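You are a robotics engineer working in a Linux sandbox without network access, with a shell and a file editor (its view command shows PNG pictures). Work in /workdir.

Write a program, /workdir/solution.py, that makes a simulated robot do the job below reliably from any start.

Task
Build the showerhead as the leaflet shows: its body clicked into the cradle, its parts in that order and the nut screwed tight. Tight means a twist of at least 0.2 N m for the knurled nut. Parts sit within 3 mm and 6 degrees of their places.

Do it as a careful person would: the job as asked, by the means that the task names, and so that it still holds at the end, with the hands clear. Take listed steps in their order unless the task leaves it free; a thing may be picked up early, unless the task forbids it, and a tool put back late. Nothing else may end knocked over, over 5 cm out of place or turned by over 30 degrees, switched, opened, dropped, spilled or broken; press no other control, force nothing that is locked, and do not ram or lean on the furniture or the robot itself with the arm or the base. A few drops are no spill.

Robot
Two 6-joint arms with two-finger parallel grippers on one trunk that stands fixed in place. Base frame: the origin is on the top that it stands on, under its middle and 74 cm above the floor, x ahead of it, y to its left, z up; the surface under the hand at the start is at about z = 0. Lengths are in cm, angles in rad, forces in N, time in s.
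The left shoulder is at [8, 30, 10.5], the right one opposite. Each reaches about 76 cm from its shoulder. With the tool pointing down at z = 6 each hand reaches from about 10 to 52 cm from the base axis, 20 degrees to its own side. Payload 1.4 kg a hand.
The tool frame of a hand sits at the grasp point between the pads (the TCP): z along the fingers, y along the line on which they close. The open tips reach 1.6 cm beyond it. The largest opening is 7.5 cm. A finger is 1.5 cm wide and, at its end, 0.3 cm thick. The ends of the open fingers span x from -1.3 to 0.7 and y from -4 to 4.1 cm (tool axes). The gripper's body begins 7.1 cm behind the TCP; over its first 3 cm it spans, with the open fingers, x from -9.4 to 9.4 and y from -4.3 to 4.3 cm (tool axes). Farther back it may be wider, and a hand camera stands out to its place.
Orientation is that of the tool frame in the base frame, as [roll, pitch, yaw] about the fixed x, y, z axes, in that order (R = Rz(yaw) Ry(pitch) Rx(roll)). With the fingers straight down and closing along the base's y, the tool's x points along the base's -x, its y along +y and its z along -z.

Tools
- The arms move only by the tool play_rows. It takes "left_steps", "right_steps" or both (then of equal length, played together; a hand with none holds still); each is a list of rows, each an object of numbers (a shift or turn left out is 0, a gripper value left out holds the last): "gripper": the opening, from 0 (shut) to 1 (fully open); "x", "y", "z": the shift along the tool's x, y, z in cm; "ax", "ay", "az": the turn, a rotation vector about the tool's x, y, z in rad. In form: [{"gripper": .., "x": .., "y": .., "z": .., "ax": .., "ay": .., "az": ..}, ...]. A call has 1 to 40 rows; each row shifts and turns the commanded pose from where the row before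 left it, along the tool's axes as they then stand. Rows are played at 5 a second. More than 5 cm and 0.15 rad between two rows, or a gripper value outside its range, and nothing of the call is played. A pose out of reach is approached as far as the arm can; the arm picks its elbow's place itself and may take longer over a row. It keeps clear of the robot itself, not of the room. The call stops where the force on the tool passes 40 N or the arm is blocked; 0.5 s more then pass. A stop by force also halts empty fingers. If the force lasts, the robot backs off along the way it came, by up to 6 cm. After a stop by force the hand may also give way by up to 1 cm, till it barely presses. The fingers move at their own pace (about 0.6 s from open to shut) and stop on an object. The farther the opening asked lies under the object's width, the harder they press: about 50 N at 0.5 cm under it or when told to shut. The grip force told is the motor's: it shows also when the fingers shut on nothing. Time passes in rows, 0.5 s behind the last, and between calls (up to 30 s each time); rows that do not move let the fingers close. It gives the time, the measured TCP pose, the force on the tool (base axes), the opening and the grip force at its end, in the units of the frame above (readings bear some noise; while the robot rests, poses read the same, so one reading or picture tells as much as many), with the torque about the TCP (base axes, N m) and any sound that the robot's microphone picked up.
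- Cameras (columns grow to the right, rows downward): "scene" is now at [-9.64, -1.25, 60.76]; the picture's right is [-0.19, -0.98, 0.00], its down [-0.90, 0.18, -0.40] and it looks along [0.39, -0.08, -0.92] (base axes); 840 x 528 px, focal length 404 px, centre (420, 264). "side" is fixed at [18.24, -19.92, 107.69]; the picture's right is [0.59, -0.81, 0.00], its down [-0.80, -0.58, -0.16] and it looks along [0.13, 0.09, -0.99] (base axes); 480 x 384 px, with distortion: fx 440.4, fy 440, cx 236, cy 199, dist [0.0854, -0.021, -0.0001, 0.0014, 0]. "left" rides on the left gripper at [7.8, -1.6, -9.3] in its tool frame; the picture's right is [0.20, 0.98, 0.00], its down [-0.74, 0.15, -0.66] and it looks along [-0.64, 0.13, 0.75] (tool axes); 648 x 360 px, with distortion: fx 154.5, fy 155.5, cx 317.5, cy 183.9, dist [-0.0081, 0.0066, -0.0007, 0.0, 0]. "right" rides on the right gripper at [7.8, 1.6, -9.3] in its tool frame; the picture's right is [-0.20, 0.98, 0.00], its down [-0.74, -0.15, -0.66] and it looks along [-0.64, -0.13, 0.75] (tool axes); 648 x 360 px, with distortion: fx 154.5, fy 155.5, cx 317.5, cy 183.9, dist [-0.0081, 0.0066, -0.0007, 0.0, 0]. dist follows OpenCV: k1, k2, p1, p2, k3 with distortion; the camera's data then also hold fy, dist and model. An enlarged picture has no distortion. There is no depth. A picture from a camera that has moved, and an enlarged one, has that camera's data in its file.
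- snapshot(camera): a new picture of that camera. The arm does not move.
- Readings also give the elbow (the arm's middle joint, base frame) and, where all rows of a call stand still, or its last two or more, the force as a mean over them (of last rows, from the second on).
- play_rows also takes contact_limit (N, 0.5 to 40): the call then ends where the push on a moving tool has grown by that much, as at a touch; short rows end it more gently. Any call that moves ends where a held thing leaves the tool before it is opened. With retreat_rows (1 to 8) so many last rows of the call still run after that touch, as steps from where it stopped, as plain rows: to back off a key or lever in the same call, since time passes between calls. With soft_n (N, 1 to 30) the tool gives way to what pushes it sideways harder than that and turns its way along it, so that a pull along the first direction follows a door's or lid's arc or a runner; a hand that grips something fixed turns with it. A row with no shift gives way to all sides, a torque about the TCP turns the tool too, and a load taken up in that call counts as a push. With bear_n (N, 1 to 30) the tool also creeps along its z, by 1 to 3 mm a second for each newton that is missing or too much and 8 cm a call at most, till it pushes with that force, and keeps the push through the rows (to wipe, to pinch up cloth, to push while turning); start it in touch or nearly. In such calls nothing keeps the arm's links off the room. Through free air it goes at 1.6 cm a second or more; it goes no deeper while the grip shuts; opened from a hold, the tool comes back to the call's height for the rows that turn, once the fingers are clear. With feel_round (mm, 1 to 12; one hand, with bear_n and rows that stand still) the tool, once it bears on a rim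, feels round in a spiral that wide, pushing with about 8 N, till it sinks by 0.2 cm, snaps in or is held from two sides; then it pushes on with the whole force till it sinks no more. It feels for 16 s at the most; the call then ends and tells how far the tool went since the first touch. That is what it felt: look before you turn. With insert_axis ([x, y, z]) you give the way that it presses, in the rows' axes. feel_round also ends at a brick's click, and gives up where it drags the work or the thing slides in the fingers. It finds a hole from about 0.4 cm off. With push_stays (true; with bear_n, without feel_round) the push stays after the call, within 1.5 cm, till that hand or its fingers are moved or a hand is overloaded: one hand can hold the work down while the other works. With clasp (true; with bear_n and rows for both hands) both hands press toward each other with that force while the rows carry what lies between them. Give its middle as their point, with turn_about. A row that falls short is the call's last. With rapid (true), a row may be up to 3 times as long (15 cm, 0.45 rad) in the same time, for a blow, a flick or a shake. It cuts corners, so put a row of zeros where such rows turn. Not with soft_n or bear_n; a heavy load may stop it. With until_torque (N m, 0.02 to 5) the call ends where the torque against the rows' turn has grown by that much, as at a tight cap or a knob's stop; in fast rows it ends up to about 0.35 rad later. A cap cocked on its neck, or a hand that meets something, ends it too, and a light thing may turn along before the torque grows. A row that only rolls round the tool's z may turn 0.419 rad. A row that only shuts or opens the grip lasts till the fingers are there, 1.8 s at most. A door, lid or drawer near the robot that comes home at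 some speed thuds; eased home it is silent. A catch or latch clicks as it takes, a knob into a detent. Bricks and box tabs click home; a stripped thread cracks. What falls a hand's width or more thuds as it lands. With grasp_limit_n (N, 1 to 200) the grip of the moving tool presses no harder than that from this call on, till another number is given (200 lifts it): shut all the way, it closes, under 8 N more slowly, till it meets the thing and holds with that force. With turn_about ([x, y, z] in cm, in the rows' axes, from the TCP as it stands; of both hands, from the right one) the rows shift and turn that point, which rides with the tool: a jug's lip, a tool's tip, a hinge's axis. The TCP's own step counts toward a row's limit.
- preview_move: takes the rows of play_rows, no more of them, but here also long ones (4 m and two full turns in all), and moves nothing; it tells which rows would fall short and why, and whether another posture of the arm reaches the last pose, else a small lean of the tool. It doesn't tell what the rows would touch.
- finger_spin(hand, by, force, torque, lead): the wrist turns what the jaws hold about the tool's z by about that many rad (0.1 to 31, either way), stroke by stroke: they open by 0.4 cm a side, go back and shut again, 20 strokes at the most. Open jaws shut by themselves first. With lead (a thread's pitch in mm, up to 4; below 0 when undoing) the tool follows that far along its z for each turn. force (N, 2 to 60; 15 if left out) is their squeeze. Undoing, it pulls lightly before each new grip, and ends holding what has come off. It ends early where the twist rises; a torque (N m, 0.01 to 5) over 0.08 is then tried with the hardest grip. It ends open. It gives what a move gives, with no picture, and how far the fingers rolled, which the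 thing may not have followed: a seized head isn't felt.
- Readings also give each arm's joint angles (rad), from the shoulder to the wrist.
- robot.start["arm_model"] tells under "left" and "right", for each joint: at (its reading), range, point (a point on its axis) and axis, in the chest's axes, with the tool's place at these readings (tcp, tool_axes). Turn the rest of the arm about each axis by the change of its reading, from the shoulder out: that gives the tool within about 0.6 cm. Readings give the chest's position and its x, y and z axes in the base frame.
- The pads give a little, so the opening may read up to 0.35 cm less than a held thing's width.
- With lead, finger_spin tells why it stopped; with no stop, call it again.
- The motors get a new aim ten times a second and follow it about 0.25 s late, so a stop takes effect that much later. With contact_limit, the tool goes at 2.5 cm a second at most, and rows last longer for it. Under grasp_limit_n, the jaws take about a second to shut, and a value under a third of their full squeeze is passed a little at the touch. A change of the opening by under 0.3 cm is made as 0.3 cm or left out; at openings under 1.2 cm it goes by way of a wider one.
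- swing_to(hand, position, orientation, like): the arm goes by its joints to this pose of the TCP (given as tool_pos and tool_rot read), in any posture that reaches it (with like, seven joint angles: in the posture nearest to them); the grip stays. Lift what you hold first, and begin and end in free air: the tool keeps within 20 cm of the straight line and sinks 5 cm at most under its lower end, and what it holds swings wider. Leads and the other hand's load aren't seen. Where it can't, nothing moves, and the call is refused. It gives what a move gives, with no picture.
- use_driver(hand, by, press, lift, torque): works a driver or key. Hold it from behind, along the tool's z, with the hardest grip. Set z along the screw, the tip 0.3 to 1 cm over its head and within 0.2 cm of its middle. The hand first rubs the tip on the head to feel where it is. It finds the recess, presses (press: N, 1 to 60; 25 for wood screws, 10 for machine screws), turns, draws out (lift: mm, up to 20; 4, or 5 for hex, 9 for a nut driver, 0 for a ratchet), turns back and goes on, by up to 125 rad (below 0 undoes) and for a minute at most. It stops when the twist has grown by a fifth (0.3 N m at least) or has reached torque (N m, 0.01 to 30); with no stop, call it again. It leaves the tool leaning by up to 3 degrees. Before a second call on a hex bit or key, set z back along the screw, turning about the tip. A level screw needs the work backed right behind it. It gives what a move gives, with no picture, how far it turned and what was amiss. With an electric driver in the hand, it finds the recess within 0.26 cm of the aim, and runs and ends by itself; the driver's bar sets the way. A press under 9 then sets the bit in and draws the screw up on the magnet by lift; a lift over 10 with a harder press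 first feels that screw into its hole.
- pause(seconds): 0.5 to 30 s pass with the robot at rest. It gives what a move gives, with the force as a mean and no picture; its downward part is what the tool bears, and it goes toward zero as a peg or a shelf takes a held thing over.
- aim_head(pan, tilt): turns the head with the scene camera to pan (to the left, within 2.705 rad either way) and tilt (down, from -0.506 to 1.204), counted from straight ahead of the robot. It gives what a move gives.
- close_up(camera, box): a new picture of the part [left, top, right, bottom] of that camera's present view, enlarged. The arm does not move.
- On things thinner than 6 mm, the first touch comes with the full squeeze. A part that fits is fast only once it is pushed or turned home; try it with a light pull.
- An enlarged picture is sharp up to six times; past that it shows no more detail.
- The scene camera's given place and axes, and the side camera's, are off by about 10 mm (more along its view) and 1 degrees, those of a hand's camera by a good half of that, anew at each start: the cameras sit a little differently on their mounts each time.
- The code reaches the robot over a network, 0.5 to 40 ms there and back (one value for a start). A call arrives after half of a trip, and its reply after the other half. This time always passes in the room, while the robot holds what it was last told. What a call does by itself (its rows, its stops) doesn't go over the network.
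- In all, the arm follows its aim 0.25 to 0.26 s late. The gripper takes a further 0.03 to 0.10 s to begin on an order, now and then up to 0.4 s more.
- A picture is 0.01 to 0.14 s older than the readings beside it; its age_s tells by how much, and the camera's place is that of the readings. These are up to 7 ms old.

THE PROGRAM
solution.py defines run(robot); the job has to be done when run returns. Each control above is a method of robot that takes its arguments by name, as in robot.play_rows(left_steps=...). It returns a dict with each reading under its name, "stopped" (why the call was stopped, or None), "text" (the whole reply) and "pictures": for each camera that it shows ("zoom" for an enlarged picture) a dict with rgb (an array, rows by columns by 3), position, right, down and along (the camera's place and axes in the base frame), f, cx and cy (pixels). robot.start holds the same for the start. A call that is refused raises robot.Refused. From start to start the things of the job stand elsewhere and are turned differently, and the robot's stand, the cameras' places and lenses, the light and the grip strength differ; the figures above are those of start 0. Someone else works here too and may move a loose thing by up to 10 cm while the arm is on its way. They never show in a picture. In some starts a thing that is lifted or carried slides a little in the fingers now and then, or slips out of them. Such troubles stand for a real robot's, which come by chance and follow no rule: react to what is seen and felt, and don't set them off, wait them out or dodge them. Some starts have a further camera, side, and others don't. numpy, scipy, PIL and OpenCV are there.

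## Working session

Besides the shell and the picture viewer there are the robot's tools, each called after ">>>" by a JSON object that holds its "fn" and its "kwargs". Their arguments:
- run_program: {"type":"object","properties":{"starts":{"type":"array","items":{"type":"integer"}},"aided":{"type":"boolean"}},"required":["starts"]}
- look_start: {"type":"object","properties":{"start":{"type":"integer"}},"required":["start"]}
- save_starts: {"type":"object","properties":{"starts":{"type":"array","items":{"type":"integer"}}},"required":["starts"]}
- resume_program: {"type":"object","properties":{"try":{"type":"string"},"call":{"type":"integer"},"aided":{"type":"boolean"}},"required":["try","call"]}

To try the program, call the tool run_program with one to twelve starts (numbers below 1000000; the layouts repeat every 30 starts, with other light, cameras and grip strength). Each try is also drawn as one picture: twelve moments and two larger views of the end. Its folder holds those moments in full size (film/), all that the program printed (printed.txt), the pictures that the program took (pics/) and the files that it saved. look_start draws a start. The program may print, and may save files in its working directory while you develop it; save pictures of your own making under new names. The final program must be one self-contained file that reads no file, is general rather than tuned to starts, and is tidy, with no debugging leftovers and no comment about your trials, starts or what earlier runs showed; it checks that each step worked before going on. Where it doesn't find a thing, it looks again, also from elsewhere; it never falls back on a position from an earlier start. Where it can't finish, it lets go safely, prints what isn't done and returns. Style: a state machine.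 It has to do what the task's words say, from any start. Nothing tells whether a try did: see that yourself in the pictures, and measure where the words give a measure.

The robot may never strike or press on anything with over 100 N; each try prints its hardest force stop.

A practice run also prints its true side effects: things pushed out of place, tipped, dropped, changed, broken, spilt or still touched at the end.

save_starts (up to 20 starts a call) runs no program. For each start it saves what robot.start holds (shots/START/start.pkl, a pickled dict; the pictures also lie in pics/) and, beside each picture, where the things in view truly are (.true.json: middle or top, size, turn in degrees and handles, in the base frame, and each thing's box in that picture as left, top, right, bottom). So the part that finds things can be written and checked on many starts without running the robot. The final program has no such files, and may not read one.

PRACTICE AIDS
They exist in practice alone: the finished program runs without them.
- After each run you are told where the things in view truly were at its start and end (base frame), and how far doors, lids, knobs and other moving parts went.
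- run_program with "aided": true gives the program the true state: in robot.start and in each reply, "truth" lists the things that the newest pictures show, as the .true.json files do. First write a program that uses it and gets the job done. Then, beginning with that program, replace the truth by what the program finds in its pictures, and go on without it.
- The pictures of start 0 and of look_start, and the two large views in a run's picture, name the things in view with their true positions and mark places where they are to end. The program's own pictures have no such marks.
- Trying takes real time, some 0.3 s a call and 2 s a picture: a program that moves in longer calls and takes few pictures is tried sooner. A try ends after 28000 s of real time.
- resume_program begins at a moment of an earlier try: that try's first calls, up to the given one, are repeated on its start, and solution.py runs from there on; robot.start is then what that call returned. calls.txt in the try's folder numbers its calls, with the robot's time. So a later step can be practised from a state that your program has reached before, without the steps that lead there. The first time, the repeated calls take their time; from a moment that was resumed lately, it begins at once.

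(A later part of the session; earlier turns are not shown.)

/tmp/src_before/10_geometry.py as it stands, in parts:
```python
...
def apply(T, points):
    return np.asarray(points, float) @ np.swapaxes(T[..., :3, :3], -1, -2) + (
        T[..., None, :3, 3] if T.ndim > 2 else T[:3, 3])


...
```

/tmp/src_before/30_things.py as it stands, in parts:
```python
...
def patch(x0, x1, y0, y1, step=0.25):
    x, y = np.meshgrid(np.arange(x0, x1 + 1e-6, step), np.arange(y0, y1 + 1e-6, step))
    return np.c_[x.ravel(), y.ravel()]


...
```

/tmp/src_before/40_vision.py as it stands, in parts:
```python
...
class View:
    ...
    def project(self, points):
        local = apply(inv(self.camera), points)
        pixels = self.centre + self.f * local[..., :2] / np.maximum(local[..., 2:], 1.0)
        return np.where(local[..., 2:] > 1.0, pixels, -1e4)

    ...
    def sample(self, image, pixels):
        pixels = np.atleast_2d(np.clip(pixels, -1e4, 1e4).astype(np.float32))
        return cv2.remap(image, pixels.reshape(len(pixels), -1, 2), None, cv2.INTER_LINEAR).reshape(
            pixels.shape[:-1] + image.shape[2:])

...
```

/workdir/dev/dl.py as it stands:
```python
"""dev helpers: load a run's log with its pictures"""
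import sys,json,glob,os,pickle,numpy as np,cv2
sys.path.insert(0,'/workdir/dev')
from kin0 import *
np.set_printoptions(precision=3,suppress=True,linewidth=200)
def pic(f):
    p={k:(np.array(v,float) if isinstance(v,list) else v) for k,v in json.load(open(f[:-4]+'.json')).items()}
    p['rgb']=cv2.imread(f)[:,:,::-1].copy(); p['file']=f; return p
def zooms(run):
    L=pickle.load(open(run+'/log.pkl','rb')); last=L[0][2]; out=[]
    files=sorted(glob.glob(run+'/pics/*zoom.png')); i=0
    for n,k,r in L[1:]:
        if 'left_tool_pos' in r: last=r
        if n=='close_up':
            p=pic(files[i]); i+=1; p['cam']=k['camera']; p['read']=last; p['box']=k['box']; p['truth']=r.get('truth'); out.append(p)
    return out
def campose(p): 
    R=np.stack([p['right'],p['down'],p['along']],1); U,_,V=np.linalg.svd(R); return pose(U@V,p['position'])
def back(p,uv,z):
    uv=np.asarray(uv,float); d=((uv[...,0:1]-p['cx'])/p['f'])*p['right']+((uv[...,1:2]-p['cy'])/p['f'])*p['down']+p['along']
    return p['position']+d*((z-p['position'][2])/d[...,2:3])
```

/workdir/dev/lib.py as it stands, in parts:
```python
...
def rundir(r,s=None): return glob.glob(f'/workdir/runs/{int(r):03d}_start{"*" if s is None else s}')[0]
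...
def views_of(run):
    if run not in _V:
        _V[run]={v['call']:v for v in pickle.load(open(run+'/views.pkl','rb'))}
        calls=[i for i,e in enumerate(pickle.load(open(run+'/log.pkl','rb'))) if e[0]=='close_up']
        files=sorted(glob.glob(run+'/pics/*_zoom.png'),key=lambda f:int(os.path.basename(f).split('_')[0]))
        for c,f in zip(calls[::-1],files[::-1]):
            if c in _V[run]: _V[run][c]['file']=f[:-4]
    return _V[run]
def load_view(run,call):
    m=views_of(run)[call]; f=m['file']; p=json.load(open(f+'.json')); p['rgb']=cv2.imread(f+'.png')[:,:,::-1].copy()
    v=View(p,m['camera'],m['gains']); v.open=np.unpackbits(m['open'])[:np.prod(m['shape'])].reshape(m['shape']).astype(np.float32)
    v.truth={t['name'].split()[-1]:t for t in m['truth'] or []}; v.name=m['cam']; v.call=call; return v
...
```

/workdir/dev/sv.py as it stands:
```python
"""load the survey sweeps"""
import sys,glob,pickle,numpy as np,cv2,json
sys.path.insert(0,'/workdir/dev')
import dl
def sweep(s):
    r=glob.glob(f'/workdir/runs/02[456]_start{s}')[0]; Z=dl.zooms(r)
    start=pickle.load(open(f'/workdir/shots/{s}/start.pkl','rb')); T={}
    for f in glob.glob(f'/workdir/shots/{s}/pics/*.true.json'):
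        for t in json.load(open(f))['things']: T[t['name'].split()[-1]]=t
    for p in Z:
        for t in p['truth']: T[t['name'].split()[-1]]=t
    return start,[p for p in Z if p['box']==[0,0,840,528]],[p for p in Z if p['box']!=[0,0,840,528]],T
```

```bash
cd /workdir && cat src/80_job.py; cat dev/hooks.py dev/x2.py dev/mk.py
```

```text
# ----------------------------------------------------------------- the job

class State(Enum):
    SURVEY = auto()  # find the cradle, the leaflet's stand and the wall
    CALIBRATE = auto()  # learn each arm's errors from views of the cradle
    LOCATE = auto()  # find the next part
    CHOOSE = auto()  # choose an arm and a grip for it
    FETCH = auto()  # draw the body nearer if it lies out of reach
    PICK = auto()
    SET_DOWN = auto()  # put it on the bench, to take it anew
    SEAT = auto()  # click the body into the cradle
    THREAD = auto()  # put a part on the spindle
    PRESS = auto()  # press it home and feel its height
    START_NUT = auto()  # get the nut's thread to catch
    SCREW = auto()
    RECOVER = auto()
    FINISH = auto()
    DONE = auto()


class Job:
    """The state machine. Each state's method does its step, checks it and names the next state."""

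    ROUNDS = 8  # times that a state may be entered for one part
    LOW_CLUTTER = 1.7  # the tallest of the loose parts but the body
    HARDEST_PUSH = 32  # N
    NUT_START, NUT_LEAD, FIRST_TURN = 8.0, 0.0175, 1.2  # height of its foot, cm to the radian, rad
    TIGHT = 0.32  # N m beyond the twist that the free nut and the wrist's friction take

    def __init__(self, robot):
        self.rig = Rig(robot)
        self.room = Room(self.rig.arms)
        self.survey, self.holds = Survey(self.rig, self.room), Holds(self.room)
        self.cameras = {}
        self.todo = list(STEPS)
        self.hold = self.spot = self.first_look = None
        self.held = self.threaded = False
        self.turned = 0.0
        self.visits = Counter()

    def run(self):
        state = State.SURVEY
        while state is not State.DONE:
            self.visits[self.part, state] += 1
            if self.visits[self.part, state] > self.ROUNDS:
                state = State.FINISH
            try:
                state = getattr(self, "on_" + state.name.lower())()
            except FAULTS as fault:
                print(f"{self.part.name}, {state.name.lower()}: {fault}")
                state = State.RECOVER

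    @property
    def part(self):
        return self.todo[0] if self.todo else NUT

    @property
    def arm(self):
        return self.hold.arm

    @property
    def camera(self):
        return self.cameras[self.arm]

    @property
    def cradle(self):
        return self.room.places[CRADLE]

    # Helpers

    def take_up(self, hold, doing):
        """Goes on with this hold; the arm that worked before makes way."""
        if not np.isfinite(hold.cost):
            raise Setback(f"no arm can {doing}")
        if self.hold and self.arm is not hold.arm:
            self.survey.park(self.arm)
        self.hold = hold

    def go(self, tool):
        load = [placed(inv(self.hold.grip), balls) for balls in balls_of(self.part)] if self.held else []
        self.arm.travel(self.room.route(self.arm, self.arm.true_inverse(tool), load))

    def part_pose(self):
        """Where the held part is, or the point that the fingers are meant for."""
        return self.arm.pose @ inv(self.hold.grip)

    def height(self):
        return apply(inv(self.hold.place), self.part_pose()[:3, 3])[2]

    def fingers_full(self):
        return -0.6 < self.arm.opening - self.part.width < 0.3

    def regard_grip(self):
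        """Checks that the part is in the fingers and measures how it sits there."""
        part = self.part
        if not self.fingers_full():
            raise Setback("the fingers do not hold it")
        view = self.camera.look_round(self.part_pose(), part.radius + 1.5, part.height)
        (self.regard_small if part in (SEAL, NUT) else self.regard_large)(view, self.arm.pose @ pose(p=PAD))
        return view

    def regard_large(self, view, pads):
        """A large outline tells the whole pose, even after a slide or a swing about the pads."""
        fit = view.fit(self.part, self.part_pose(), (0.08, 0.08, 0.05, 0.01, 0.03, 0), 0.3, pads)
        for swing in (0, 0.25, -0.25):
            slid = view.fit(self.part, pads @ pose(ry(swing)) @ inv(pads) @ self.part_pose(),
                            (0.4, 0.1, 0.3, 0.02, 0.12, 0), 0.7, pads)
            if slid.share > fit.share + 0.12:
                fit = slid
        if fit.share > 0.4:
            self.hold.grip = inv(fit.pose) @ self.arm.pose

    def regard_small(self, view, pads):
        """A small, half hidden outline tells only the shift between the pads, and whether it has slid."""
        fit = view.fit(self.part, self.part_pose(), (0.25, 0.1, 0, 0, 0, 0), 0.45, pads)
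        along, across, _ = (fit.pose - self.part_pose())[:3, 3] @ pads[:3, :3]
        if self.first_look is None and fit.share > 0.45:
            self.first_look = along
        if self.first_look is not None:
            if fit.share < 0.25 or abs(along - self.first_look) > 0.25:
                raise Setback("it has slid in the fingers")
            self.hold.grip = self.hold.grip @ shift(y=-across)

    def true_up(self):
        """Shifts the hold's place to where the hand camera has the cradle from here."""
        hidden = [(BODY, self.room.places.get(BODY)), (self.part, self.part_pose() if self.held else None)]
        seen = self.camera.cradle_here(
            self.cradle, [placed(T, balls) for part, T in hidden if T is not None for balls in balls_of(part)])
        self.hold.place = seen @ flat(0, 0, heading(inv(seen) @ self.hold.place))

    def line_up(self, above, height):
        """Carries the held part over the cradle and centres it at a height."""
        costs, frames = self.holds.at_work(self.arm, self.part, [self.hold.grip])
        if not np.isfinite(costs[0]):
            return False
        self.hold.place = frames[0]
        self.go(self.hold.tool(above))
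        self.regard_grip()
        self.true_up()
        self.arm.line(self.hold.tool(height + 0.4), 0.4)
        for tolerance in (0.1, 0.05):
            self.arm.settle(self.hold.tool(height), tolerance)
            self.regard_grip()
            self.true_up()
        self.arm.settle(self.hold.tool(height), 0.06)
        return True

    def push_down(self, most, home):
        """Pushes harder for as long as nothing gives, till home(height) tells that the part is
        there. Gives the last height, less what the push bends the arm."""
        force = 4
        for _ in range(20):
            before = self.height()
            self.arm.bear(self.hold.tool(), force)
            height = self.height() + 0.009 * (force - 4)
            force += 4 * (before - self.height() < 0.2)
            if home(height) or force > most:
                break
        return height

    def let_go(self, gap, rise_to):
        self.arm.relax()
        self.arm.grip(self.part.width + gap)
        self.held = False
        self.arm.rise(rise_to - self.height())

    def reach_over(self, hold, doing, opening, height):
        """Brings an empty hand over the spindle."""
        self.take_up(hold, doing)
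        self.arm.grip(opening)
        self.go(hold.tool(height))
        self.true_up()

    def spindle_shows_through(self, view):
        """Whether the spindle's tip stands free in the seal, behind the seal's near wall."""
        seal = self.part_pose()[:3, 3]
        wall = seal + 0.85 * unit((view.camera[:3, 3] - seal) * (1, 1, 0)) + np.outer((0.25, 0.4, 0.55), UP)
        tip = apply(self.hold.place, ring(0.15, SPINDLE_TIP))
        return min(view.tinted(tip, "wood", 1).mean(), view.tinted(wall, "dark", 1).mean()) > 0.3

    def fitting(self):
        """The state that puts the held part in."""
        return {BODY: State.SEAT, NUT: State.START_NUT}.get(self.part, State.THREAD)

    def next_part(self):
        self.todo.pop(0)
        self.threaded = False
        self.holds.mishaps.clear()
        return State.LOCATE if self.todo else State.FINISH

    # States

    def on_survey(self):
        for arm in self.rig.arms:
            arm.sync()
        self.survey.find_cradle()
        self.survey.find_leaflet()
        return State.CALIBRATE

    def on_calibrate(self):
        for arm in self.rig.arms:
            if arm not in self.cameras:
                self.cameras[arm] = HandCamera(self.rig, arm)
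            self.survey.park(arm)
        self.survey.search(self.todo)
        for arm in self.rig.arms:
            self.survey.park(arm)
        self.holds.arms = [arm for arm, camera in self.cameras.items() if self.survey.calibrate(camera)]
        if not self.holds.arms:
            raise Setback("no hand camera sees the cradle well")
        return State.LOCATE

    def on_locate(self):
        self.room.clutter = BODY.TIP if self.part is BODY else self.LOW_CLUTTER
        if self.survey.locate(self.part, [self.cameras[arm] for arm in self.holds.arms]):
            return State.CHOOSE
        if self.visits[self.part, State.THREAD] and not self.visits[self.part, State.PRESS]:
            return State.PRESS  # it may have slipped onto the spindle
        raise Setback("it is not in sight")

    def on_choose(self):
        hold, self.spot = self.holds.choose(self.part, self.room.places[self.part])
        if self.part is BODY and not np.isfinite(hold.cost):
            return State.FETCH
        self.take_up(hold, "take it")
        return State.PICK

    def on_fetch(self):
        place = self.room.places[BODY]
        hold, pull = self.holds.hook(place)
        self.take_up(hold, "reach it")
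        arm = self.arm
        arm.grip(HOOK_OPENING)
        self.go(hold.tool(3.0))
        sureness, seen = self.survey.examine(self.camera, BODY, place)
        if sureness > 0.5:
            hold.place[:3, 3] = seen[:3, 3]
        arm.settle(hold.tool(2.0), 0.2, 4)
        arm.line(hold.tool(), 0.4)
        arm.line(shift(*pull) @ hold.tool(), 0.5)
        arm.rise(4.0)
        self.room.places[BODY] = shift(*pull) @ place
        self.survey.park(arm)
        del self.room.places[BODY]
        return State.LOCATE

    def on_pick(self):
        part, hold, arm = self.part, self.hold, self.arm
        expected = self.room.places[part]
        arm.grip(open_for(part))
        self.go(hold.tool(lift_of(part)))
        sureness, seen = self.survey.examine(self.camera, part, expected)
        if sureness < 0.5:
            if not self.survey.relocate(self.camera, part, expected):
                raise Setback("the hand camera does not find it")
            return State.CHOOSE
        if part is BODY:
            sureness, aimed = self.survey.aim_handle(self.camera, seen, 0.5)
            seen = aimed if sureness > 0.75 else seen
        hold.place = seen if part is BODY else pose(hold.place[:3, :3], seen[:3, 3])
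        arm.line(hold.tool(1.5))
        arm.settle(hold.tool(1.2), 0.15)
        sureness, seen = self.survey.examine(self.camera, part, hold.place)
        if sureness > 0.5:
            hold.place = seen
        arm.line(hold.tool(), 0.4)
        arm.settle(hold.tool(), 0.08, 4)
        view = self.camera.look_round(hold.place, part.radius + 1.5, part.height)
        fit = view.fit(part, hold.place, (0.2, 0.2, 0.15, 0, 0, 0), 0.4)
        if fit.share > 0.55:
            hold.place = fit.pose
        self.room.places[part], self.first_look = hold.place, None
        arm.grip(part.width - 0.25 if part is SEAL else 0, part.squeeze)
        off_centre = apply(inv(arm.pose), hold.place[:3, 3])[1]
        hold.grip = inv(hold.place) @ arm.pose @ shift(y=off_centre)
        self.regard_grip()
        self.held = True
        arm.line(hold.tool(lift_of(part)), 0.6)
        self.regard_grip()
        del self.room.places[part]
        self.room.clutter = self.LOW_CLUTTER
        return self.fitting() if self.spot is None else State.SET_DOWN

    def on_set_down(self):
        part, hold = self.part, self.hold
        if self.spot is None:
            takers = [(self.arm, hold.grip[None], np.zeros(1), hold.place[None])]
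            self.spot = self.holds.via(part, self.part_pose(), takers)[1]
            if self.spot is None:
                raise Setback("there is no place to put it down")
        hold.place = self.holds.on_bench(self.arm, part, [hold.grip], self.spot)[1][0]
        self.spot = None
        self.go(hold.tool(lift_of(part)))
        self.arm.line(hold.tool(-0.15), 0.5)
        self.room.places[part] = hold.place
        self.room.clutter = BODY.TIP if part is BODY else self.LOW_CLUTTER
        self.let_go(1.4, lift_of(part))
        return State.CHOOSE

    def on_seat(self):
        if not self.line_up(5.5, 4.6):
            return State.SET_DOWN
        heard = len(self.rig.sounds)
        self.arm.line(self.hold.tool(BODY.seat + 0.1), 0.3)
        height = self.push_down(self.HARDEST_PUSH, lambda _: len(self.rig.sounds) > heard)
        if len(self.rig.sounds) == heard or height > BODY.seat + 0.4:
            raise Setback("it did not click into the cradle")
        self.room.places[BODY] = self.cradle @ shift(z=BODY.seat)
        self.let_go(2.0, 6.0)
        return self.next_part()

    def on_thread(self):
        part, hold, arm = self.part, self.hold, self.arm
        if not self.line_up(SPINDLE_TIP + 1.8, SPINDLE_TIP + 0.45):
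            return State.SET_DOWN
        arm.line(hold.tool(SPINDLE_TIP - 1.1), 0.25)
        view = self.regard_grip()
        if self.height() > SPINDLE_TIP - 0.4 or part is SEAL and not self.spindle_shows_through(view):
            raise Setback("it did not go onto the spindle")
        heights = np.arange(7.0, part.seat + 0.1, -0.1)
        gaps = self.room.clearance(arm, arm.true_inverse(np.array([hold.tool(z) for z in heights])),
                                   part.width + 0.6, self.room.obstacles(arm))
        self.threaded = True
        arm.line(hold.tool(heights[max(np.cumprod(gaps > 0.12).sum() - 1, 0)]), 0.4)
        self.let_go(1.2 if part is SEAL else 0.6, SPINDLE_TIP + 1.5)
        return State.PRESS

    def on_press(self):
        top = self.part.seat + self.part.height
        self.reach_over(self.holds.presser(self.part, self.arm), "press it", PRESS_OPENING, SPINDLE_TIP + 1.5)
        hold, arm = self.hold, self.arm
        arm.settle(hold.tool(SPINDLE_TIP + 0.7), 0.1)
        for z in np.linspace(SPINDLE_TIP, top, 2 + int(SPINDLE_TIP - top))[1:]:
            arm.line(hold.tool(z), 0.4)
            if self.height() > z + 0.45:
                break
        felt = self.push_down(self.HARDEST_PUSH, lambda height: height < top + 0.1) - top
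        arm.relax()
        arm.rise(SPINDLE_TIP + 1.5 - self.height())
        self.threaded = felt > -0.4
        if not self.threaded or felt > 0.3:
            raise Setback(f"its top is {felt:+.1f} cm off its place")
        return self.next_part()

    def on_start_nut(self):
        hold, arm, over = self.hold, self.arm, SPINDLE_TIP + 0.45
        if not self.line_up(SPINDLE_TIP + 1.8, over):
            return State.SET_DOWN
        centred = hold.place
        for offset in (0, 0.15, -0.15):
            if offset:
                hold.place = centred @ shift(x=offset)
                arm.line(hold.tool(over + 0.3))
                arm.settle(hold.tool(over))
            arm.line(hold.tool(self.NUT_START - 0.2), 0.2)
            hold.place = hold.place @ flat(0, 0, -self.FIRST_TURN)
            arm.line(hold.tool(self.NUT_START - 0.3))
            before = self.height()
            arm.bear(hold.tool(), -5)
            if self.height() < before + 0.45:
                self.threaded, self.turned = True, self.FIRST_TURN
                self.let_go(1.2, SPINDLE_TIP + 1.5)
                return State.SCREW
        raise Setback("its thread does not catch")

    def on_screw(self):
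        hold, stroke = self.holds.screwer()
        self.reach_over(hold, "turn the nut", NUT.width + 1.2, SPINDLE_TIP + 1.0)
        arm, start, twists = self.arm, hold.place, [0.1]
        thread = (self.NUT_START - NUT.seat) / self.NUT_LEAD
        while self.turned < 1.5 * thread:
            foot = max(NUT.seat, self.NUT_START - self.NUT_LEAD * self.turned)
            hold.place = start
            arm.line(hold.tool(foot), turn_step=0.13)
            arm.settle(hold.tool(foot), 0.1, 4)
            arm.grip(0, NUT.squeeze)
            self.threaded = self.fingers_full()
            if not self.threaded:
                raise Setback("it is not on the spindle")
            angle = twist = 0.0
            while angle < stroke - 0.05 and twist < self.TIGHT:
                step = min(stroke - angle, 1.0 if self.turned < 0.75 * thread else 0.2 if twist < 0.1 else 0.08)
                angle, self.turned = angle + step, self.turned + step
                hold.place = start @ flat(0, 0, -angle)
                arm.line(hold.tool(foot - 0.05), turn_step=0.12)
                twist = arm.twist - max(np.median(twists), 0.1)
                twists.append(arm.twist)
            arm.relax()
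            arm.grip(NUT.width + 1.2)
            if twist >= self.TIGHT:
                if self.turned < 0.7 * thread:
                    raise Setback("it binds before it is home")
                arm.rise(SPINDLE_TIP + 1.5 - self.height())
                return self.next_part()
        raise Setback("it does not come tight")

    def on_recover(self):
        """Frees the hand and finds out from where to go on."""
        if not len(self.room.bench):
            return State.SURVEY
        if not self.holds.arms:
            return State.CALIBRATE
        if not self.hold:
            return State.LOCATE
        arm = self.arm
        self.holds.mishaps += [(arm, arm.pose), (arm, self.hold.tool())]
        arm.relax()
        self.held = self.held and self.fingers_full() and not self.threaded
        if not self.held:
            arm.grip(arm.opening + 0.6)
        over_work = norm(arm.pose[:2, 3] - self.cradle[:2, 3]) < 7
        arm.rise((12.0 if over_work else 10.0 if self.part is BODY else 5.0) - arm.pose[2, 3])
        if self.held:
            self.room.places.pop(self.part, None)
            again = self.part not in (SEAL, NUT) and self.visits[self.part, State.RECOVER] % 2
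            return self.fitting() if again else State.SET_DOWN
        if self.threaded:
            return State.SCREW if self.part is NUT else State.PRESS
        self.survey.park(arm)
        return State.LOCATE

    def on_finish(self):
        """Puts down what is still held, takes the hands away and tells how far the job got."""
        if self.held:
            with suppress(*FAULTS):
                self.on_set_down()
        if self.held:
            with suppress(*FAULTS):
                self.hold.place = self.part_pose()
                self.push_down(4, lambda _: False)
                self.let_go(1.2, self.height() + 6.0)
        if len(self.room.bench):
            for arm in self.rig.arms:
                with suppress(*FAULTS):
                    self.survey.park(arm)
        print("not done: " + ", ".join(part.name for part in self.todo) if self.todo else "the showerhead is built")
        return State.DONE


def run(robot):
    Job(robot).run()


# ------------------------------------------------------------- dev hooks
import pickle, time, traceback
np.set_printoptions(precision=2,suppress=True,linewidth=200)
class Rec:
    def __init__(s,robot): s.r=robot; s.log=[('start',{},{k:v for k,v in robot.start.items() if k!='pictures'})]; s.start=robot.start; s.Refused=robot.Refused; s.truth={}; s.npic=0; s.clock=0
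    def __getattr__(s,n):
        def f(**k):
            r=getattr(s.r,n)(**k)
            e={a:b for a,b in r.items() if a!='pictures'}; s.clock=r.get('clock',s.clock)
            for t in r.get('truth') or []: s.truth[t['name'].split()[-1]]=t
            s.log.append((n,k,e)); return r
        return f
    def save(s): pickle.dump(s.log,open('log.pkl','wb')); pickle.dump(VIEWS,open('views.pkl','wb'))
REC=None; VIEWS=[]
def say(*a): print('[%d %.0f]'%(len(REC.log)-1,REC.clock),*a,file=open('say.txt','a'),flush=True)
def true_pose_of(part):
    t=REC.truth.get(part.name)
    if t is None: return None
    c=np.array(t['centre'],float); yaw=np.radians(t.get('yaw',0))
    if part is BODY: c[:2]-=7.6*np.array([np.cos(yaw),np.sin(yaw)])
    return flat(c[0],c[1],yaw,t['foot_top_z'][0])
def versus(part,T):
    P=true_pose_of(part)
    if P is None: return '%s'%T[:3,3]
    return '%s err %s'%(T[:3,3],T[:3,3]-P[:3,3])+(' yaw %.1f'%np.degrees(wrap(heading(T)-heading(P))) if part is BODY else '')+(' tilt %s'%REC.truth[part.name].get('tilt') if REC.truth[part.name].get('tilt') else '')
def spy(cls,name,after):
    old=getattr(cls,name)
    def new(*a,**k):
        r=old(*a,**k); after(r,*a,**k); return r
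    setattr(cls,name,new)
def _look(v,cam,*a,**k):
    VIEWS.append(dict(call=len(REC.log)-1,cam=cam.name,camera=v.camera,gains=cam.gains,open=np.packbits(v.open>.5),shape=v.open.shape,truth=REC.log[-1][2].get('truth'))); v.call=len(REC.log)-1
spy(Camera,'look',_look)
def _examine(r,self,camera,part,guess): say('  examine',camera.name,part.name,'%.2f'%r[0],versus(part,r[1]))
spy(Survey,'examine',_examine)
spy(Survey,'aim_handle',lambda r,self,camera,T,span:say('  handle',camera.name,'%.2f'%r[0],versus(BODY,r[1])))
_mc=View.marks
def mesh_contrast(view,T):
    r=_mc(view,T); P=[norm(T[:2,3]-true_pose_of(p)[:2,3]) if true_pose_of(p) is not None else 99 for p in (STRAINER,FILTER)]
    say('  mesh %.4f'%r,'is',('strainer','filter')[int(np.argmin(P))] if min(P)<2 else '-','scale %.0f'%view.scale(T[:3,3])); return r
View.marks=mesh_contrast
spy(Camera,'sight_cradle',lambda r,cam,guess,doubt:say('  sight',cam.name,'%.2f'%r[1].share,(lambda d:(d[:3],np.degrees(d[3:])))(unnudge(inv(guess)@r[1].pose))))
spy(Survey,'stand_aside',lambda r,self,arm,p:say('  aside',arm.hand,arm.angles))
spy(Head,'calibrate',lambda r,self,c:say('head seat',self.seat[:3],np.degrees(self.seat[3:]),'cradle',r[:2,3],'%.1f'%np.degrees(heading(r))))
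def run(robot):
    global REC
    REC=Rec(robot); t=time.time()
    try: go(REC)
    except Exception: say(traceback.format_exc()); print('CRASH')
    finally: REC.save(); say('wall %.0f cpu %.0f'%(time.time()-t,time.process_time()))
JOB=None
def peek():
    """fresh truth from the head, wherever it looks"""
    if REC.truth: JOB.rig.call('close_up',camera=JOB.arm.hand,box=[0,0,648,360])
for _n in State:
    if _n is not State.DONE:
        def _w(n):
            old=getattr(Job,n)
            def new(self):
                say('==',n[3:].upper(),self.part.name)
                try: return old(self)
                except Setback as e: say('!! SETBACK',e); raise
                except Exception: say('!! ERROR',traceback.format_exc()); raise
            setattr(Job,n,new)
        _w('on_'+_n.name.lower())
_fit=View.fit
def _f(self,thing,guess,spread,reach,frame=None):
    r=_fit(self,thing,guess,spread,reach,frame); VIEWS[-1].setdefault('fits',[]).append((thing.name,guess,r.pose,r.share,spread,reach,frame)); return r
View.fit=_f
def _grip(r,self):
    P=self.part_pose(); g=apply(inv(self.arm.pose),P[:3,3])
    say('  grip',np.array([f[3] for f in VIEWS[-1]['fits']]),'w',self.arm.opening,'in tool',g,'lean %.1f'%np.degrees(lean(P)),versus(self.part,P))
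spy(Job,'regard_grip',_grip)
spy(Job,'true_up',lambda r,self:say('  trueup %.2f'%VIEWS[-1]['fits'][-1][3],apply(inv(self.cradle)@self.hold.place,[0,0,8])-[0,0,8]))
spy(Job,'take_up',lambda r,self,h,d:say('  hold',h.arm.hand,'cost %.1f'%h.cost,'tilt %.2f'%np.arctan2(-h.grip[2,0],-h.grip[2,2]),h.arm.true_inverse(h.tool(5))))
def _settle(r,self,T,tol=.06,tries=9):
    e=self.offset(T)[0]
    if norm(e[:3])>tol or norm(e[3:])>.02: say('  settle left',e[:3],'%.3f'%norm(e[3:]))
spy(Arm,'settle',_settle)
spy(Arm,'bear',lambda r,self,T,F:say('  bear',F,'h %.2f'%JOB.height(),'xy',apply(inv(JOB.hold.place),JOB.part_pose()[:3,3])[:2],'F',self.reply[self.hand+'_force'],JOB.rig.sounds[-1:] if 'heard' in self.reply['text'] else ''))
def _line(r,self,T,step=.8,turn_step=.08,**k):
    if turn_step==.12 and (self.twist>.2 or abs(JOB.turned%3)<.2): say('  turn %.1f'%JOB.turned,'twist',self.twist,'lag %.0f'%((self.aim-self.angles)[5]*1e3),'w',self.opening,'h %.2f'%JOB.height())
spy(Arm,'line',_line)
spy(Room,'route',lambda r,self,arm,*a,**k:len(r)>1 and say('  route',arm.hand,[tuple(arm.forward(x)[:3,3].round().astype(int).tolist()) for x in r]))
def _learn(r,self,view,fit,cradle):
    if len(self.sightings)==9: say('  calib',self.name,np.array([norm(s.misfit(self.pose_at(*s.state,self.arm.errors),cradle)) for s in self.sightings]).round(1),((self.arm.errors-self.arm.PRIOR)/self.arm.SPREAD).round(1))
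spy(HandCamera,'learn',_learn)
_next=Job.next_part
def _np(self):
    peek(); say('  DONE',self.part.name,versus(self.part,self.cradle@shift(z=self.part.seat)))
    st={k:v for k,v in dict(places={k.name:v for k,v in self.room.places.items()},walls=[(w.normals,w.offsets) for w in self.room.walls],bench=self.room.bench,cells=self.survey.cells,seat=self.survey.head.seat,errors=[a.errors for a in self.rig.arms],mounts=[self.cameras[a].mount for a in self.rig.arms],gains=[self.cameras[a].gains for a in self.rig.arms]+[self.survey.head.gains]).items()}
    pickle.dump(st,open('state_%s.pkl'%self.part.name,'wb')); return _next(self)
Job.next_part=_np
spy(Survey,'reach',lambda r,self,arm,a:r or say('  !! no reach',arm.hand,a))
spy(Survey,'calibrate',lambda r,self,c:say('  calibrated',c.name,r,len(c.sightings)))
spy(Survey,'peer',lambda r,self,c,p,n:say('  !! peered',c.name,p.name,p in self.room.places))
spy(Job,'spindle_shows_through',lambda r,self,v:say('  through',r))
_rs=Job.regard_small
def _rs2(self,view,pads):
    P=self.part_pose()
    try: _rs(self,view,pads)
    finally: say('  probe',(VIEWS[-1]['fits'][-1][2]-P)[:3,3]@pads[:3,:3],self.first_look)
Job.regard_small=_rs2
def go(robot):
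    global JOB
    JOB=Job(robot); JOB.run()
"""mk.py [experiment.py]: src + hooks + experiment -> solution.py; without arguments the clean program"""
import sys,glob
src=''.join(open(f).read() for f in sorted(glob.glob('/workdir/src/*.py'))).rstrip()+'\n'
if len(sys.argv)>1: src+=open('/workdir/dev/hooks.py').read()+''.join(open(f).read() for f in sys.argv[1:])
compile(src,'solution.py','exec'); open('/workdir/solution.py','w').write(src); print(len(src.split('\n')),'lines')
```

```bash
cd /workdir && cat dev/sy.sh dev/fits.py dev/lib.py; grep -n "sight\|calib\|no reach" runs/031_start46/say.txt | head -50; cat runs/031_start46/printed.txt | head -30
```

```text
#!/bin/bash
# sy.sh run start [grep -v pattern]
f=$(ls -d /workdir/runs/$(printf %03d $1)_start$2)/say.txt
grep -v -E "${3:-^\$}" $f | cut -c1-${W:-170}
"""fits.py cols width run:start:calls  - views with the last/best fit's outline"""
from lib import *
ims=[]; TH={p.name:p for p in STEPS}|{'cradle':CRADLE}
for a in sys.argv[3:]:
    r,s,calls=a.split(':')
    for c in map(int,calls.split(',')):
        v=load_view(rundir(r,s),c); f=views_of(rundir(r,s))[c].get('fits',[]); f=max(f,key=lambda x:x[3]) if f else None
        ims.append(label(overlay(v,[(TH[f[0]],f[2])] if f else []),f'{s}:{c}'))
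sheet(ims,'/workdir/tmp/a.png',int(sys.argv[1]),int(sys.argv[2]))
import glob,sys
sys.path.insert(0,'/workdir/dev')
from sv import *
for f in sorted(glob.glob('/workdir/src/*.py')): exec(compile(open(f).read(),f,'exec'))
np.set_printoptions(precision=2,suppress=True,linewidth=200)
def overlay(v,items,scale=1):
    im=np.clip(v.rgb*(.5+.5*v.open[...,None]),0,255).astype(np.uint8)[:,:,::-1].copy()
    if scale!=1: im=cv2.resize(im,None,fx=scale,fy=scale)
    for th,T in items:
        for P,*_ in th.outline(apply(inv(T),v.camera[:3,3])):
            for a in v.project(apply(T,P)):
                if abs(a).max()<5000: cv2.circle(im,tuple(int(round(x)) for x in ((a+.5)*scale-.5)*8),9,(255,0,255),-1,cv2.LINE_AA,3)
    return im
def sheet(ims,out,cols,w):
    H=max(int(i.shape[0]*w/i.shape[1]) for i in ims); S=np.zeros((H*((len(ims)+cols-1)//cols),w*cols,3),np.uint8)
    for k,i in enumerate(ims):
        i=cv2.resize(i,(w,int(i.shape[0]*w/i.shape[1])),interpolation=cv2.INTER_AREA); S[k//cols*H:k//cols*H+i.shape[0],k%cols*w:k%cols*w+w]=i
    cv2.imwrite(out,S)
import json,os
def rundir(r,s=None): return glob.glob(f'/workdir/runs/{int(r):03d}_start{"*" if s is None else s}')[0]
_V={}
def views_of(run):
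    if run not in _V:
        _V[run]={v['call']:v for v in pickle.load(open(run+'/views.pkl','rb'))}
        calls=[i for i,e in enumerate(pickle.load(open(run+'/log.pkl','rb'))) if e[0]=='close_up']
        files=sorted(glob.glob(run+'/pics/*_zoom.png'),key=lambda f:int(os.path.basename(f).split('_')[0]))
        for c,f in zip(calls[::-1],files[::-1]):
            if c in _V[run]: _V[run][c]['file']=f[:-4]
    return _V[run]
def load_view(run,call):
    m=views_of(run)[call]; f=m['file']; p=json.load(open(f+'.json')); p['rgb']=cv2.imread(f+'.png')[:,:,::-1].copy()
    v=View(p,m['camera'],m['gains']); v.open=np.unpackbits(m['open'])[:np.prod(m['shape'])].reshape(m['shape']).astype(np.float32)
    v.truth={t['name'].split()[-1]:t for t in m['truth'] or []}; v.name=m['cam']; v.call=call; return v
def true_pose(t):
    c=np.array(t['centre'],float); yaw=np.radians(t.get('yaw',0))
    if 'body' in t['name']: c[:2]-=7.6*np.array([np.cos(yaw),np.sin(yaw)])
    return flat(c[0],c[1],yaw,t['foot_top_z'][0])
def label(im,t): cv2.putText(im,str(t),(5,int(im.shape[1]/16)),0,im.shape[1]/500,(0,0,255),2); return im
def dots(im,v,P,c=(0,0,255)):
    for a in v.project(P).reshape(-1,2):
        if abs(a).max()<5000: cv2.circle(im,tuple(int(round(x*8)) for x in a),12,c,-1,cv2.LINE_AA,3)
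    return im
2:[11 10]   sight scene 0.96 (array([-1.13, -1.07, -0.2 ]), array([0.13, 0.84, 0.81]))
3:[14 12]   sight scene 0.92 (array([-0.95, -1.99, -0.26]), array([-0.51,  0.65,  0.83]))
4:[17 14]   sight scene 0.92 (array([-0.63, -0.29, -0.59]), array([0.53, 0.68, 0.75]))
5:[20 16]   sight scene 0.92 (array([-1.46, -1.37,  0.03]), array([-0.  ,  0.97,  0.73]))
6:[23 17]   sight scene 0.97 (array([-1.15, -0.28, -0.37]), array([0.55, 0.79, 0.74]))
67:[105 71]   sight left 0.92 (array([-0.48, -1.03,  0.66]), array([-2.14, -1.72,  2.58]))
69:[109 78]   sight left 0.79 (array([ 0.78, -0.71,  0.84]), array([ 1.05,  0.05, -0.1 ]))
71:[113 83]   sight left 0.67 (array([ 0.02,  0.34, -0.04]), array([ 0.7 , -0.33,  0.53]))
73:[117 92]   sight left 0.81 (array([ 0.04, -0.21, -0.02]), array([-0.15, -0.04, -0.03]))
75:[121 100]   sight left 0.64 (array([-0.18, -0.18,  0.04]), array([0.44, 0.02, 0.23]))
77:[125 109]   sight left 0.89 (array([-0.01, -0.16, -0.06]), array([ 0.12, -0.22, -0.04]))
79:[129 119]   sight left 0.42 (array([ 0.45, -0.01, -0.04]), array([ 0.07,  0.81, -0.56]))
80:[132 122]   sight left 0.68 (array([0.01, 0.1 , 0.05]), array([0.33, 0.1 , 0.11]))
82:[136 130]   sight left 0.71 (array([-0.02, -0.09, -0.09]), array([0.2 , 0.22, 0.22]))
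84:[140 138]   sight left 0.65 (array([ 0.01,  0.04, -0.05]), array([ 0.15, -0.02,  0.11]))
85:[140 138]   calib left [2.8 2.4 1.9 1.1 2.5 1.1 1.2 2.  0.9] [ 1.6  0.5 -0.   0.3 -0.5 -0.  -0.   0.6 -0.1  0.8 -0.7 -1.4 -1.2 -0.8  1.2 -1.4 -0.4  0.6  0.4  0.8  0.4 -0.3 -0.4  0.2  0.5 -0.4]
88:[142 145]   calibrated left True 9
89:[145 151]   sight right 0.35 (array([ 1.42, -0.97,  0.22]), array([-3.6 ,  0.44,  1.05]))
90:[148 158]   sight right 0.08 (array([-0.14, -0.46, -1.81]), array([0.59, 0.27, 5.28]))
91:[151 164]   sight right 0.09 (array([ 2.58, -0.22, -2.51]), array([1.59, 1.41, 2.54]))
92:[154 167]   sight right 0.13 (array([ 2.21, -0.72, -0.45]), array([-0.3 ,  1.81,  1.63]))
93:[157 170]   sight right 0.47 (array([ 1.48, -1.33,  0.03]), array([-2.4 , -0.66,  1.51]))
94:[160 177]   sight right 0.11 (array([ 0.49,  0.35, -1.08]), array([-2.56, -1.13,  2.2 ]))
95:[163 185]   sight right 0.14 (array([ 1.4 , -1.38, -1.02]), array([-1.71,  0.57,  1.67]))
97:[164 190]   calibrated right False 0
body, fetch: no arm can reach it
body, fetch: no arm can reach it
body, fetch: no arm can reach it
body, fetch: no arm can reach it
body, fetch: no arm can reach it
body, fetch: no arm can reach it
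body, fetch: no arm can reach it
body, fetch: no arm can reach it
not done: body, strainer, filter, cartridge, rotor, seal, plate, nut
```

```bash
cd /workdir/dev && rm -f ../tmp/a.png; python fits.py 2 800 031:46:145,148,151,154
```

```text
(no output)
```

View /workdir/tmp/a.png

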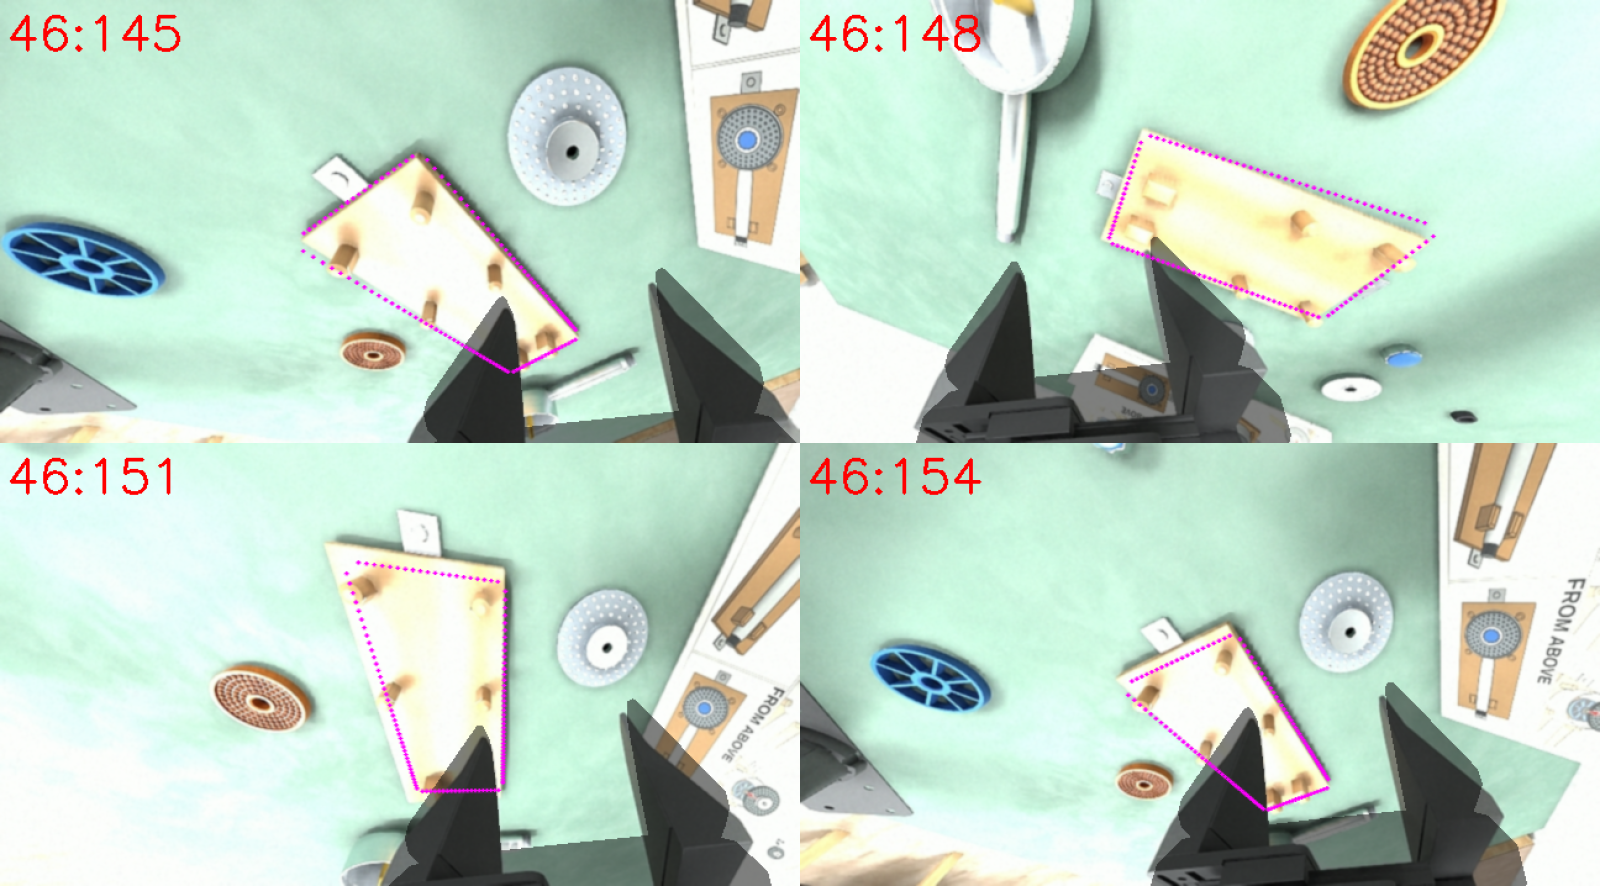

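```bash
cd /workdir/dev && cat sv.py; ls ../shots | tr '\n' ' '; cat > ex1.py <<'E'
from lib import *
for c in (145,148,151,154,157,160):
    v=load_view(rundir(31,46),c); raw=cv2.imread(views_of(rundir(31,46))[c]['file']+'.png')[:,:,::-1]
    f=views_of(rundir(31,46))[c]['fits'][0]
    P=apply(f[1],np.c_[patch(-3,16,-3,3,3),np.full(len(patch(-3,16,-3,3,3)),1.21)])
    print(c,views_of(rundir(31,46))[c]['gains']); print(v.sample(raw.astype(np.float32),v.project(P)).round().astype(int).tolist()[::2])
    P=apply(f[1],[(x,y,0) for x in (-3,6,15) for y in (-8,8)])
    print('  bench',v.sample(raw.astype(np.float32),v.project(P)).round().astype(int).tolist())
import collections
for r in sorted(glob.glob('/workdir/runs/03[01]_*'))+sorted(glob.glob('/workdir/runs/02[5-9]_*')):
    try: V=views_of(r)
    except Exception as e: continue
    out=collections.defaultdict(list)
    for c,m in list(V.items())[:120]:
        if 'file' in m and any(f[0]=='cradle' for f in m.get('fits',[])) and len(out[m['cam']])<5:
            raw=cv2.imread(m['file']+'.png')[::4,::4,::-1].reshape(-1,3).astype(float); g=raw[(raw[:,1]>raw[:,0]+8)&(raw[:,1]>raw[:,2]+3)]
            out[m['cam']].append(np.median(g[:,1]))
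    print(r[-12:],{k:np.round(np.mean(v)) for k,v in out.items()})
E
python ex1.py
```

```text
"""load the survey sweeps"""
import sys,glob,pickle,numpy as np,cv2,json
sys.path.insert(0,'/workdir/dev')
import dl
def sweep(s):
    r=glob.glob(f'/workdir/runs/02[456]_start{s}')[0]; Z=dl.zooms(r)
    start=pickle.load(open(f'/workdir/shots/{s}/start.pkl','rb')); T={}
    for f in glob.glob(f'/workdir/shots/{s}/pics/*.true.json'):
        for t in json.load(open(f))['things']: T[t['name'].split()[-1]]=t
    for p in Z:
        for t in p['truth']: T[t['name'].split()[-1]]=t
    return start,[p for p in Z if p['box']==[0,0,840,528]],[p for p in Z if p['box']!=[0,0,840,528]],T
0 1 10 11 12 13 14 15 16 17 18 19 2 20 21 22 23 24 25 26 27 28 29 3 4 5 6 7 8 9 145 [0.99 1.   0.99]
[[253, 252, 229], [227, 187, 147], [255, 255, 242], [85, 90, 89], [254, 255, 254], [251, 253, 252], [91, 95, 92], [212, 178, 129], [254, 254, 232], [255, 255, 220], [158, 122, 85]]
  bench [[206, 243, 220], [193, 231, 212], [197, 235, 215], [200, 239, 219], [94, 98, 96], [194, 236, 215]]
148 [0.99 1.   0.99]
[[222, 173, 122], [244, 193, 126], [255, 255, 197], [249, 227, 163], [255, 255, 202], [255, 255, 229], [255, 254, 239], [255, 255, 216], [253, 254, 195], [255, 249, 183], [255, 255, 239]]
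  bench [[213, 253, 235], [204, 246, 225], [215, 255, 235], [176, 217, 196], [208, 250, 229], [200, 247, 222]]
151 [0.99 1.   0.99]
[[254, 254, 241], [252, 241, 201], [254, 254, 226], [227, 171, 118], [255, 254, 250], [253, 252, 252], [255, 254, 247], [255, 254, 212], [253, 217, 161], [112, 115, 113], [91, 95, 92]]
  bench [[209, 251, 230], [200, 241, 223], [216, 253, 236], [206, 251, 230], [210, 249, 229], [205, 250, 229]]
154 [0.99 1.   0.99]
[[254, 255, 254], [245, 216, 184], [82, 86, 82], [208, 160, 109], [254, 255, 254], [89, 95, 91], [251, 252, 243], [255, 255, 237], [222, 184, 141], [255, 255, 207], [179, 141, 106]]
  bench [[200, 242, 223], [193, 230, 212], [210, 249, 228], [200, 241, 222], [77, 82, 80], [197, 242, 219]]
157 [0.99 1.   0.99]
[[255, 255, 237], [231, 184, 135], [254, 253, 253], [172, 128, 86], [254, 253, 254], [253, 252, 252], [252, 252, 252], [254, 252, 245], [255, 253, 238], [254, 254, 240], [192, 153, 112]]
  bench [[255, 229, 171], [202, 241, 222], [251, 213, 153], [207, 247, 226], [211, 246, 229], [205, 248, 226]]
160 [0.99 1.   0.99]
[[195, 150, 104], [255, 254, 201], [255, 254, 182], [249, 198, 144], [251, 251, 178], [254, 255, 202], [254, 253, 223], [255, 253, 190], [255, 251, 183], [255, 244, 174], [255, 255, 235]]
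  bench [[196, 238, 218], [188, 227, 207], [198, 238, 217], [169, 203, 186], [196, 236, 215], [184, 225, 204]]
s/030_start3 {'right': np.float64(151.0)}
/031_start34 {'scene': np.float64(134.0), 'left': np.float64(126.0), 'right': np.float64(134.0)}
/031_start36 {'scene': np.float64(151.0), 'left': np.float64(137.0), 'right': np.float64(135.0)}
/031_start40 {'scene': np.float64(128.0), 'left': np.float64(123.0), 'right': np.float64(131.0)}
/031_start41 {'scene': np.float64(153.0), 'left': np.float64(154.0), 'right': np.float64(133.0)}
/031_start43 {'scene': np.float64(173.0), 'left': np.float64(176.0), 'right': np.float64(151.0)}
/031_start44 {'scene': np.float64(143.0), 'left': np.float64(152.0), 'right': np.float64(147.0)}
/031_start46 {'scene': np.float64(157.0), 'left': np.float64(158.0), 'right': np.float64(244.0)}
/031_start47 {'scene': np.float64(142.0), 'left': np.float64(127.0)}
/031_start49 {'scene': np.float64(115.0), 'left': np.float64(143.0), 'right': np.float64(130.0)}
/031_start54 {'scene': np.float64(149.0), 'left': np.float64(151.0), 'right': np.float64(161.0)}
/031_start56 {'scene': np.float64(155.0), 'right': np.float64(154.0)}
/031_start60 {'scene': np.float64(149.0), 'left': np.float64(165.0), 'right': np.float64(153.0)}
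s/027_start0 {}
/027_start13 {}
/027_start14 {}
s/028_start1 {'scene': np.float64(144.0), 'left': np.float64(149.0), 'right': np.float64(129.0)}
s/028_start7 {'scene': np.float64(128.0), 'left': np.float64(137.0), 'right': np.float64(134.0)}
s/029_start0 {'scene': np.float64(150.0)}
/029_start13 {'scene': np.float64(134.0), 'left': np.float64(142.0), 'right': np.float64(140.0)}
/029_start14 {'scene': np.float64(124.0), 'left': np.float64(128.0), 'right': np.float64(127.0)}
/029_start16 {'scene': np.float64(156.0)}
s/029_start2 {'scene': np.float64(154.0), 'left': np.float64(141.0), 'right': np.float64(138.0)}
/029_start21 {'scene': np.float64(128.0), 'left': np.float64(118.0), 'right': np.float64(131.0)}
/029_start24 {'scene': np.float64(140.0)}
/029_start26 {'scene': np.float64(180.0)}
s/029_start3 {'scene': np.float64(127.0), 'left': np.float64(125.0), 'right': np.float64(136.0)}
s/029_start5 {'scene': np.float64(141.0), 'left': np.float64(134.0), 'right': np.float64(143.0)}
s/029_start7 {'scene': np.float64(128.0), 'left': np.float64(133.0), 'right': np.float64(137.0)}
s/029_start8 {'scene': np.float64(143.0), 'left': np.float64(143.0), 'right': np.float64(142.0)}
```

```bash
cd /workdir/dev && ls ../runs/031_start46/pics | head; cat > ex2.py <<'E'
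from lib import *
for s in range(30):
    st=pickle.load(open(f'/workdir/shots/{s}/start.pkl','rb')); o={}
    for k,p in st['pictures'].items():
        raw=p['rgb'][::3,::3].reshape(-1,3).astype(float); g=raw[(raw[:,1]>raw[:,0]+8)&(raw[:,1]>raw[:,2]+3)]
        o[k]=(int(np.median(g[:,1])) if len(g) else -1,int(raw.mean()),int(100*len(g)/len(raw)))
    print(s,o)
E
python ex2.py
```

```text
000_left.json
000_left.png
000_right.json
000_right.png
000_scene.json
000_scene.png
000_side.json
000_side.png
004_zoom.json
004_zoom.png
0 {'scene': (157, 155, 45), 'right': (192, 168, 50), 'left': (164, 153, 51), 'side': (156, 146, 64)}
1 {'scene': (168, 161, 36), 'right': (154, 147, 45), 'left': (150, 144, 49), 'side': (164, 161, 56)}
2 {'scene': (190, 175, 45), 'right': (172, 158, 41), 'left': (184, 168, 42), 'side': (169, 165, 48)}
3 {'scene': (143, 150, 38), 'right': (151, 151, 49), 'left': (145, 135, 46), 'side': (144, 151, 45)}
4 {'scene': (152, 150, 39), 'right': (143, 142, 43), 'left': (166, 154, 44), 'side': (118, 128, 42)}
5 {'scene': (168, 159, 37), 'right': (171, 169, 49), 'left': (170, 153, 47), 'side': (160, 162, 52)}
6 {'scene': (144, 141, 37), 'right': (135, 120, 46), 'left': (148, 145, 47), 'side': (154, 151, 51)}
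7 {'scene': (145, 148, 43), 'right': (148, 144, 42), 'left': (154, 150, 50), 'side': (149, 157, 42)}
8 {'scene': (148, 156, 34), 'right': (167, 162, 39), 'left': (143, 144, 42), 'side': (140, 152, 41)}
9 {'scene': (140, 140, 37), 'right': (128, 126, 46), 'left': (144, 130, 56), 'side': (146, 154, 48)}
10 {'scene': (162, 150, 46), 'right': (189, 159, 49), 'left': (168, 155, 48), 'side': (143, 145, 45)}
11 {'scene': (153, 160, 33), 'right': (155, 138, 46), 'left': (151, 144, 48), 'side': (159, 157, 40)}
12 {'scene': (156, 159, 40), 'right': (147, 136, 44), 'left': (157, 144, 49), 'side': (134, 128, 59)}
13 {'scene': (144, 147, 40), 'right': (158, 157, 36), 'left': (160, 165, 21), 'side': (147, 167, 30)}
14 {'scene': (136, 145, 31), 'right': (171, 160, 44), 'left': (157, 150, 43), 'side': (155, 149, 53)}
15 {'scene': (177, 172, 41), 'right': (149, 140, 41), 'left': (163, 159, 45), 'side': (172, 162, 56)}
16 {'scene': (152, 151, 39), 'right': (192, 173, 41), 'left': (162, 153, 52), 'side': (161, 164, 45)}
17 {'scene': (154, 153, 46), 'right': (172, 158, 34), 'left': (161, 155, 49), 'side': (156, 160, 51)}
18 {'scene': (181, 179, 38), 'right': (152, 132, 44), 'left': (161, 155, 48), 'side': (156, 155, 49)}
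19 {'scene': (180, 174, 35), 'right': (161, 149, 44), 'left': (185, 170, 48), 'side': (159, 164, 45)}
20 {'scene': (141, 147, 37), 'right': (163, 153, 45), 'left': (146, 142, 44), 'side': (132, 144, 38)}
21 {'scene': (138, 146, 28), 'right': (140, 144, 50), 'left': (154, 144, 43), 'side': (156, 153, 59)}
22 {'scene': (148, 156, 35), 'right': (183, 165, 45), 'left': (160, 148, 46), 'side': (162, 164, 52)}
23 {'scene': (167, 158, 54), 'right': (180, 161, 45), 'left': (175, 164, 48), 'side': (148, 161, 38)}
24 {'scene': (142, 158, 31), 'right': (168, 164, 43), 'left': (166, 166, 46), 'side': (153, 158, 47)}
25 {'scene': (139, 137, 41), 'right': (149, 135, 59), 'left': (153, 150, 46), 'side': (138, 134, 51)}
26 {'scene': (173, 171, 37), 'right': (201, 178, 39), 'left': (149, 139, 20), 'side': (145, 150, 42)}
27 {'scene': (152, 144, 50), 'right': (152, 138, 43), 'left': (167, 152, 46), 'side': (144, 143, 54)}
28 {'scene': (164, 153, 46), 'right': (177, 159, 45), 'left': (169, 153, 47), 'side': (137, 145, 43)}
29 {'scene': (160, 157, 43), 'right': (159, 152, 43), 'left': (135, 137, 39), 'side': (151, 148, 57)}
```

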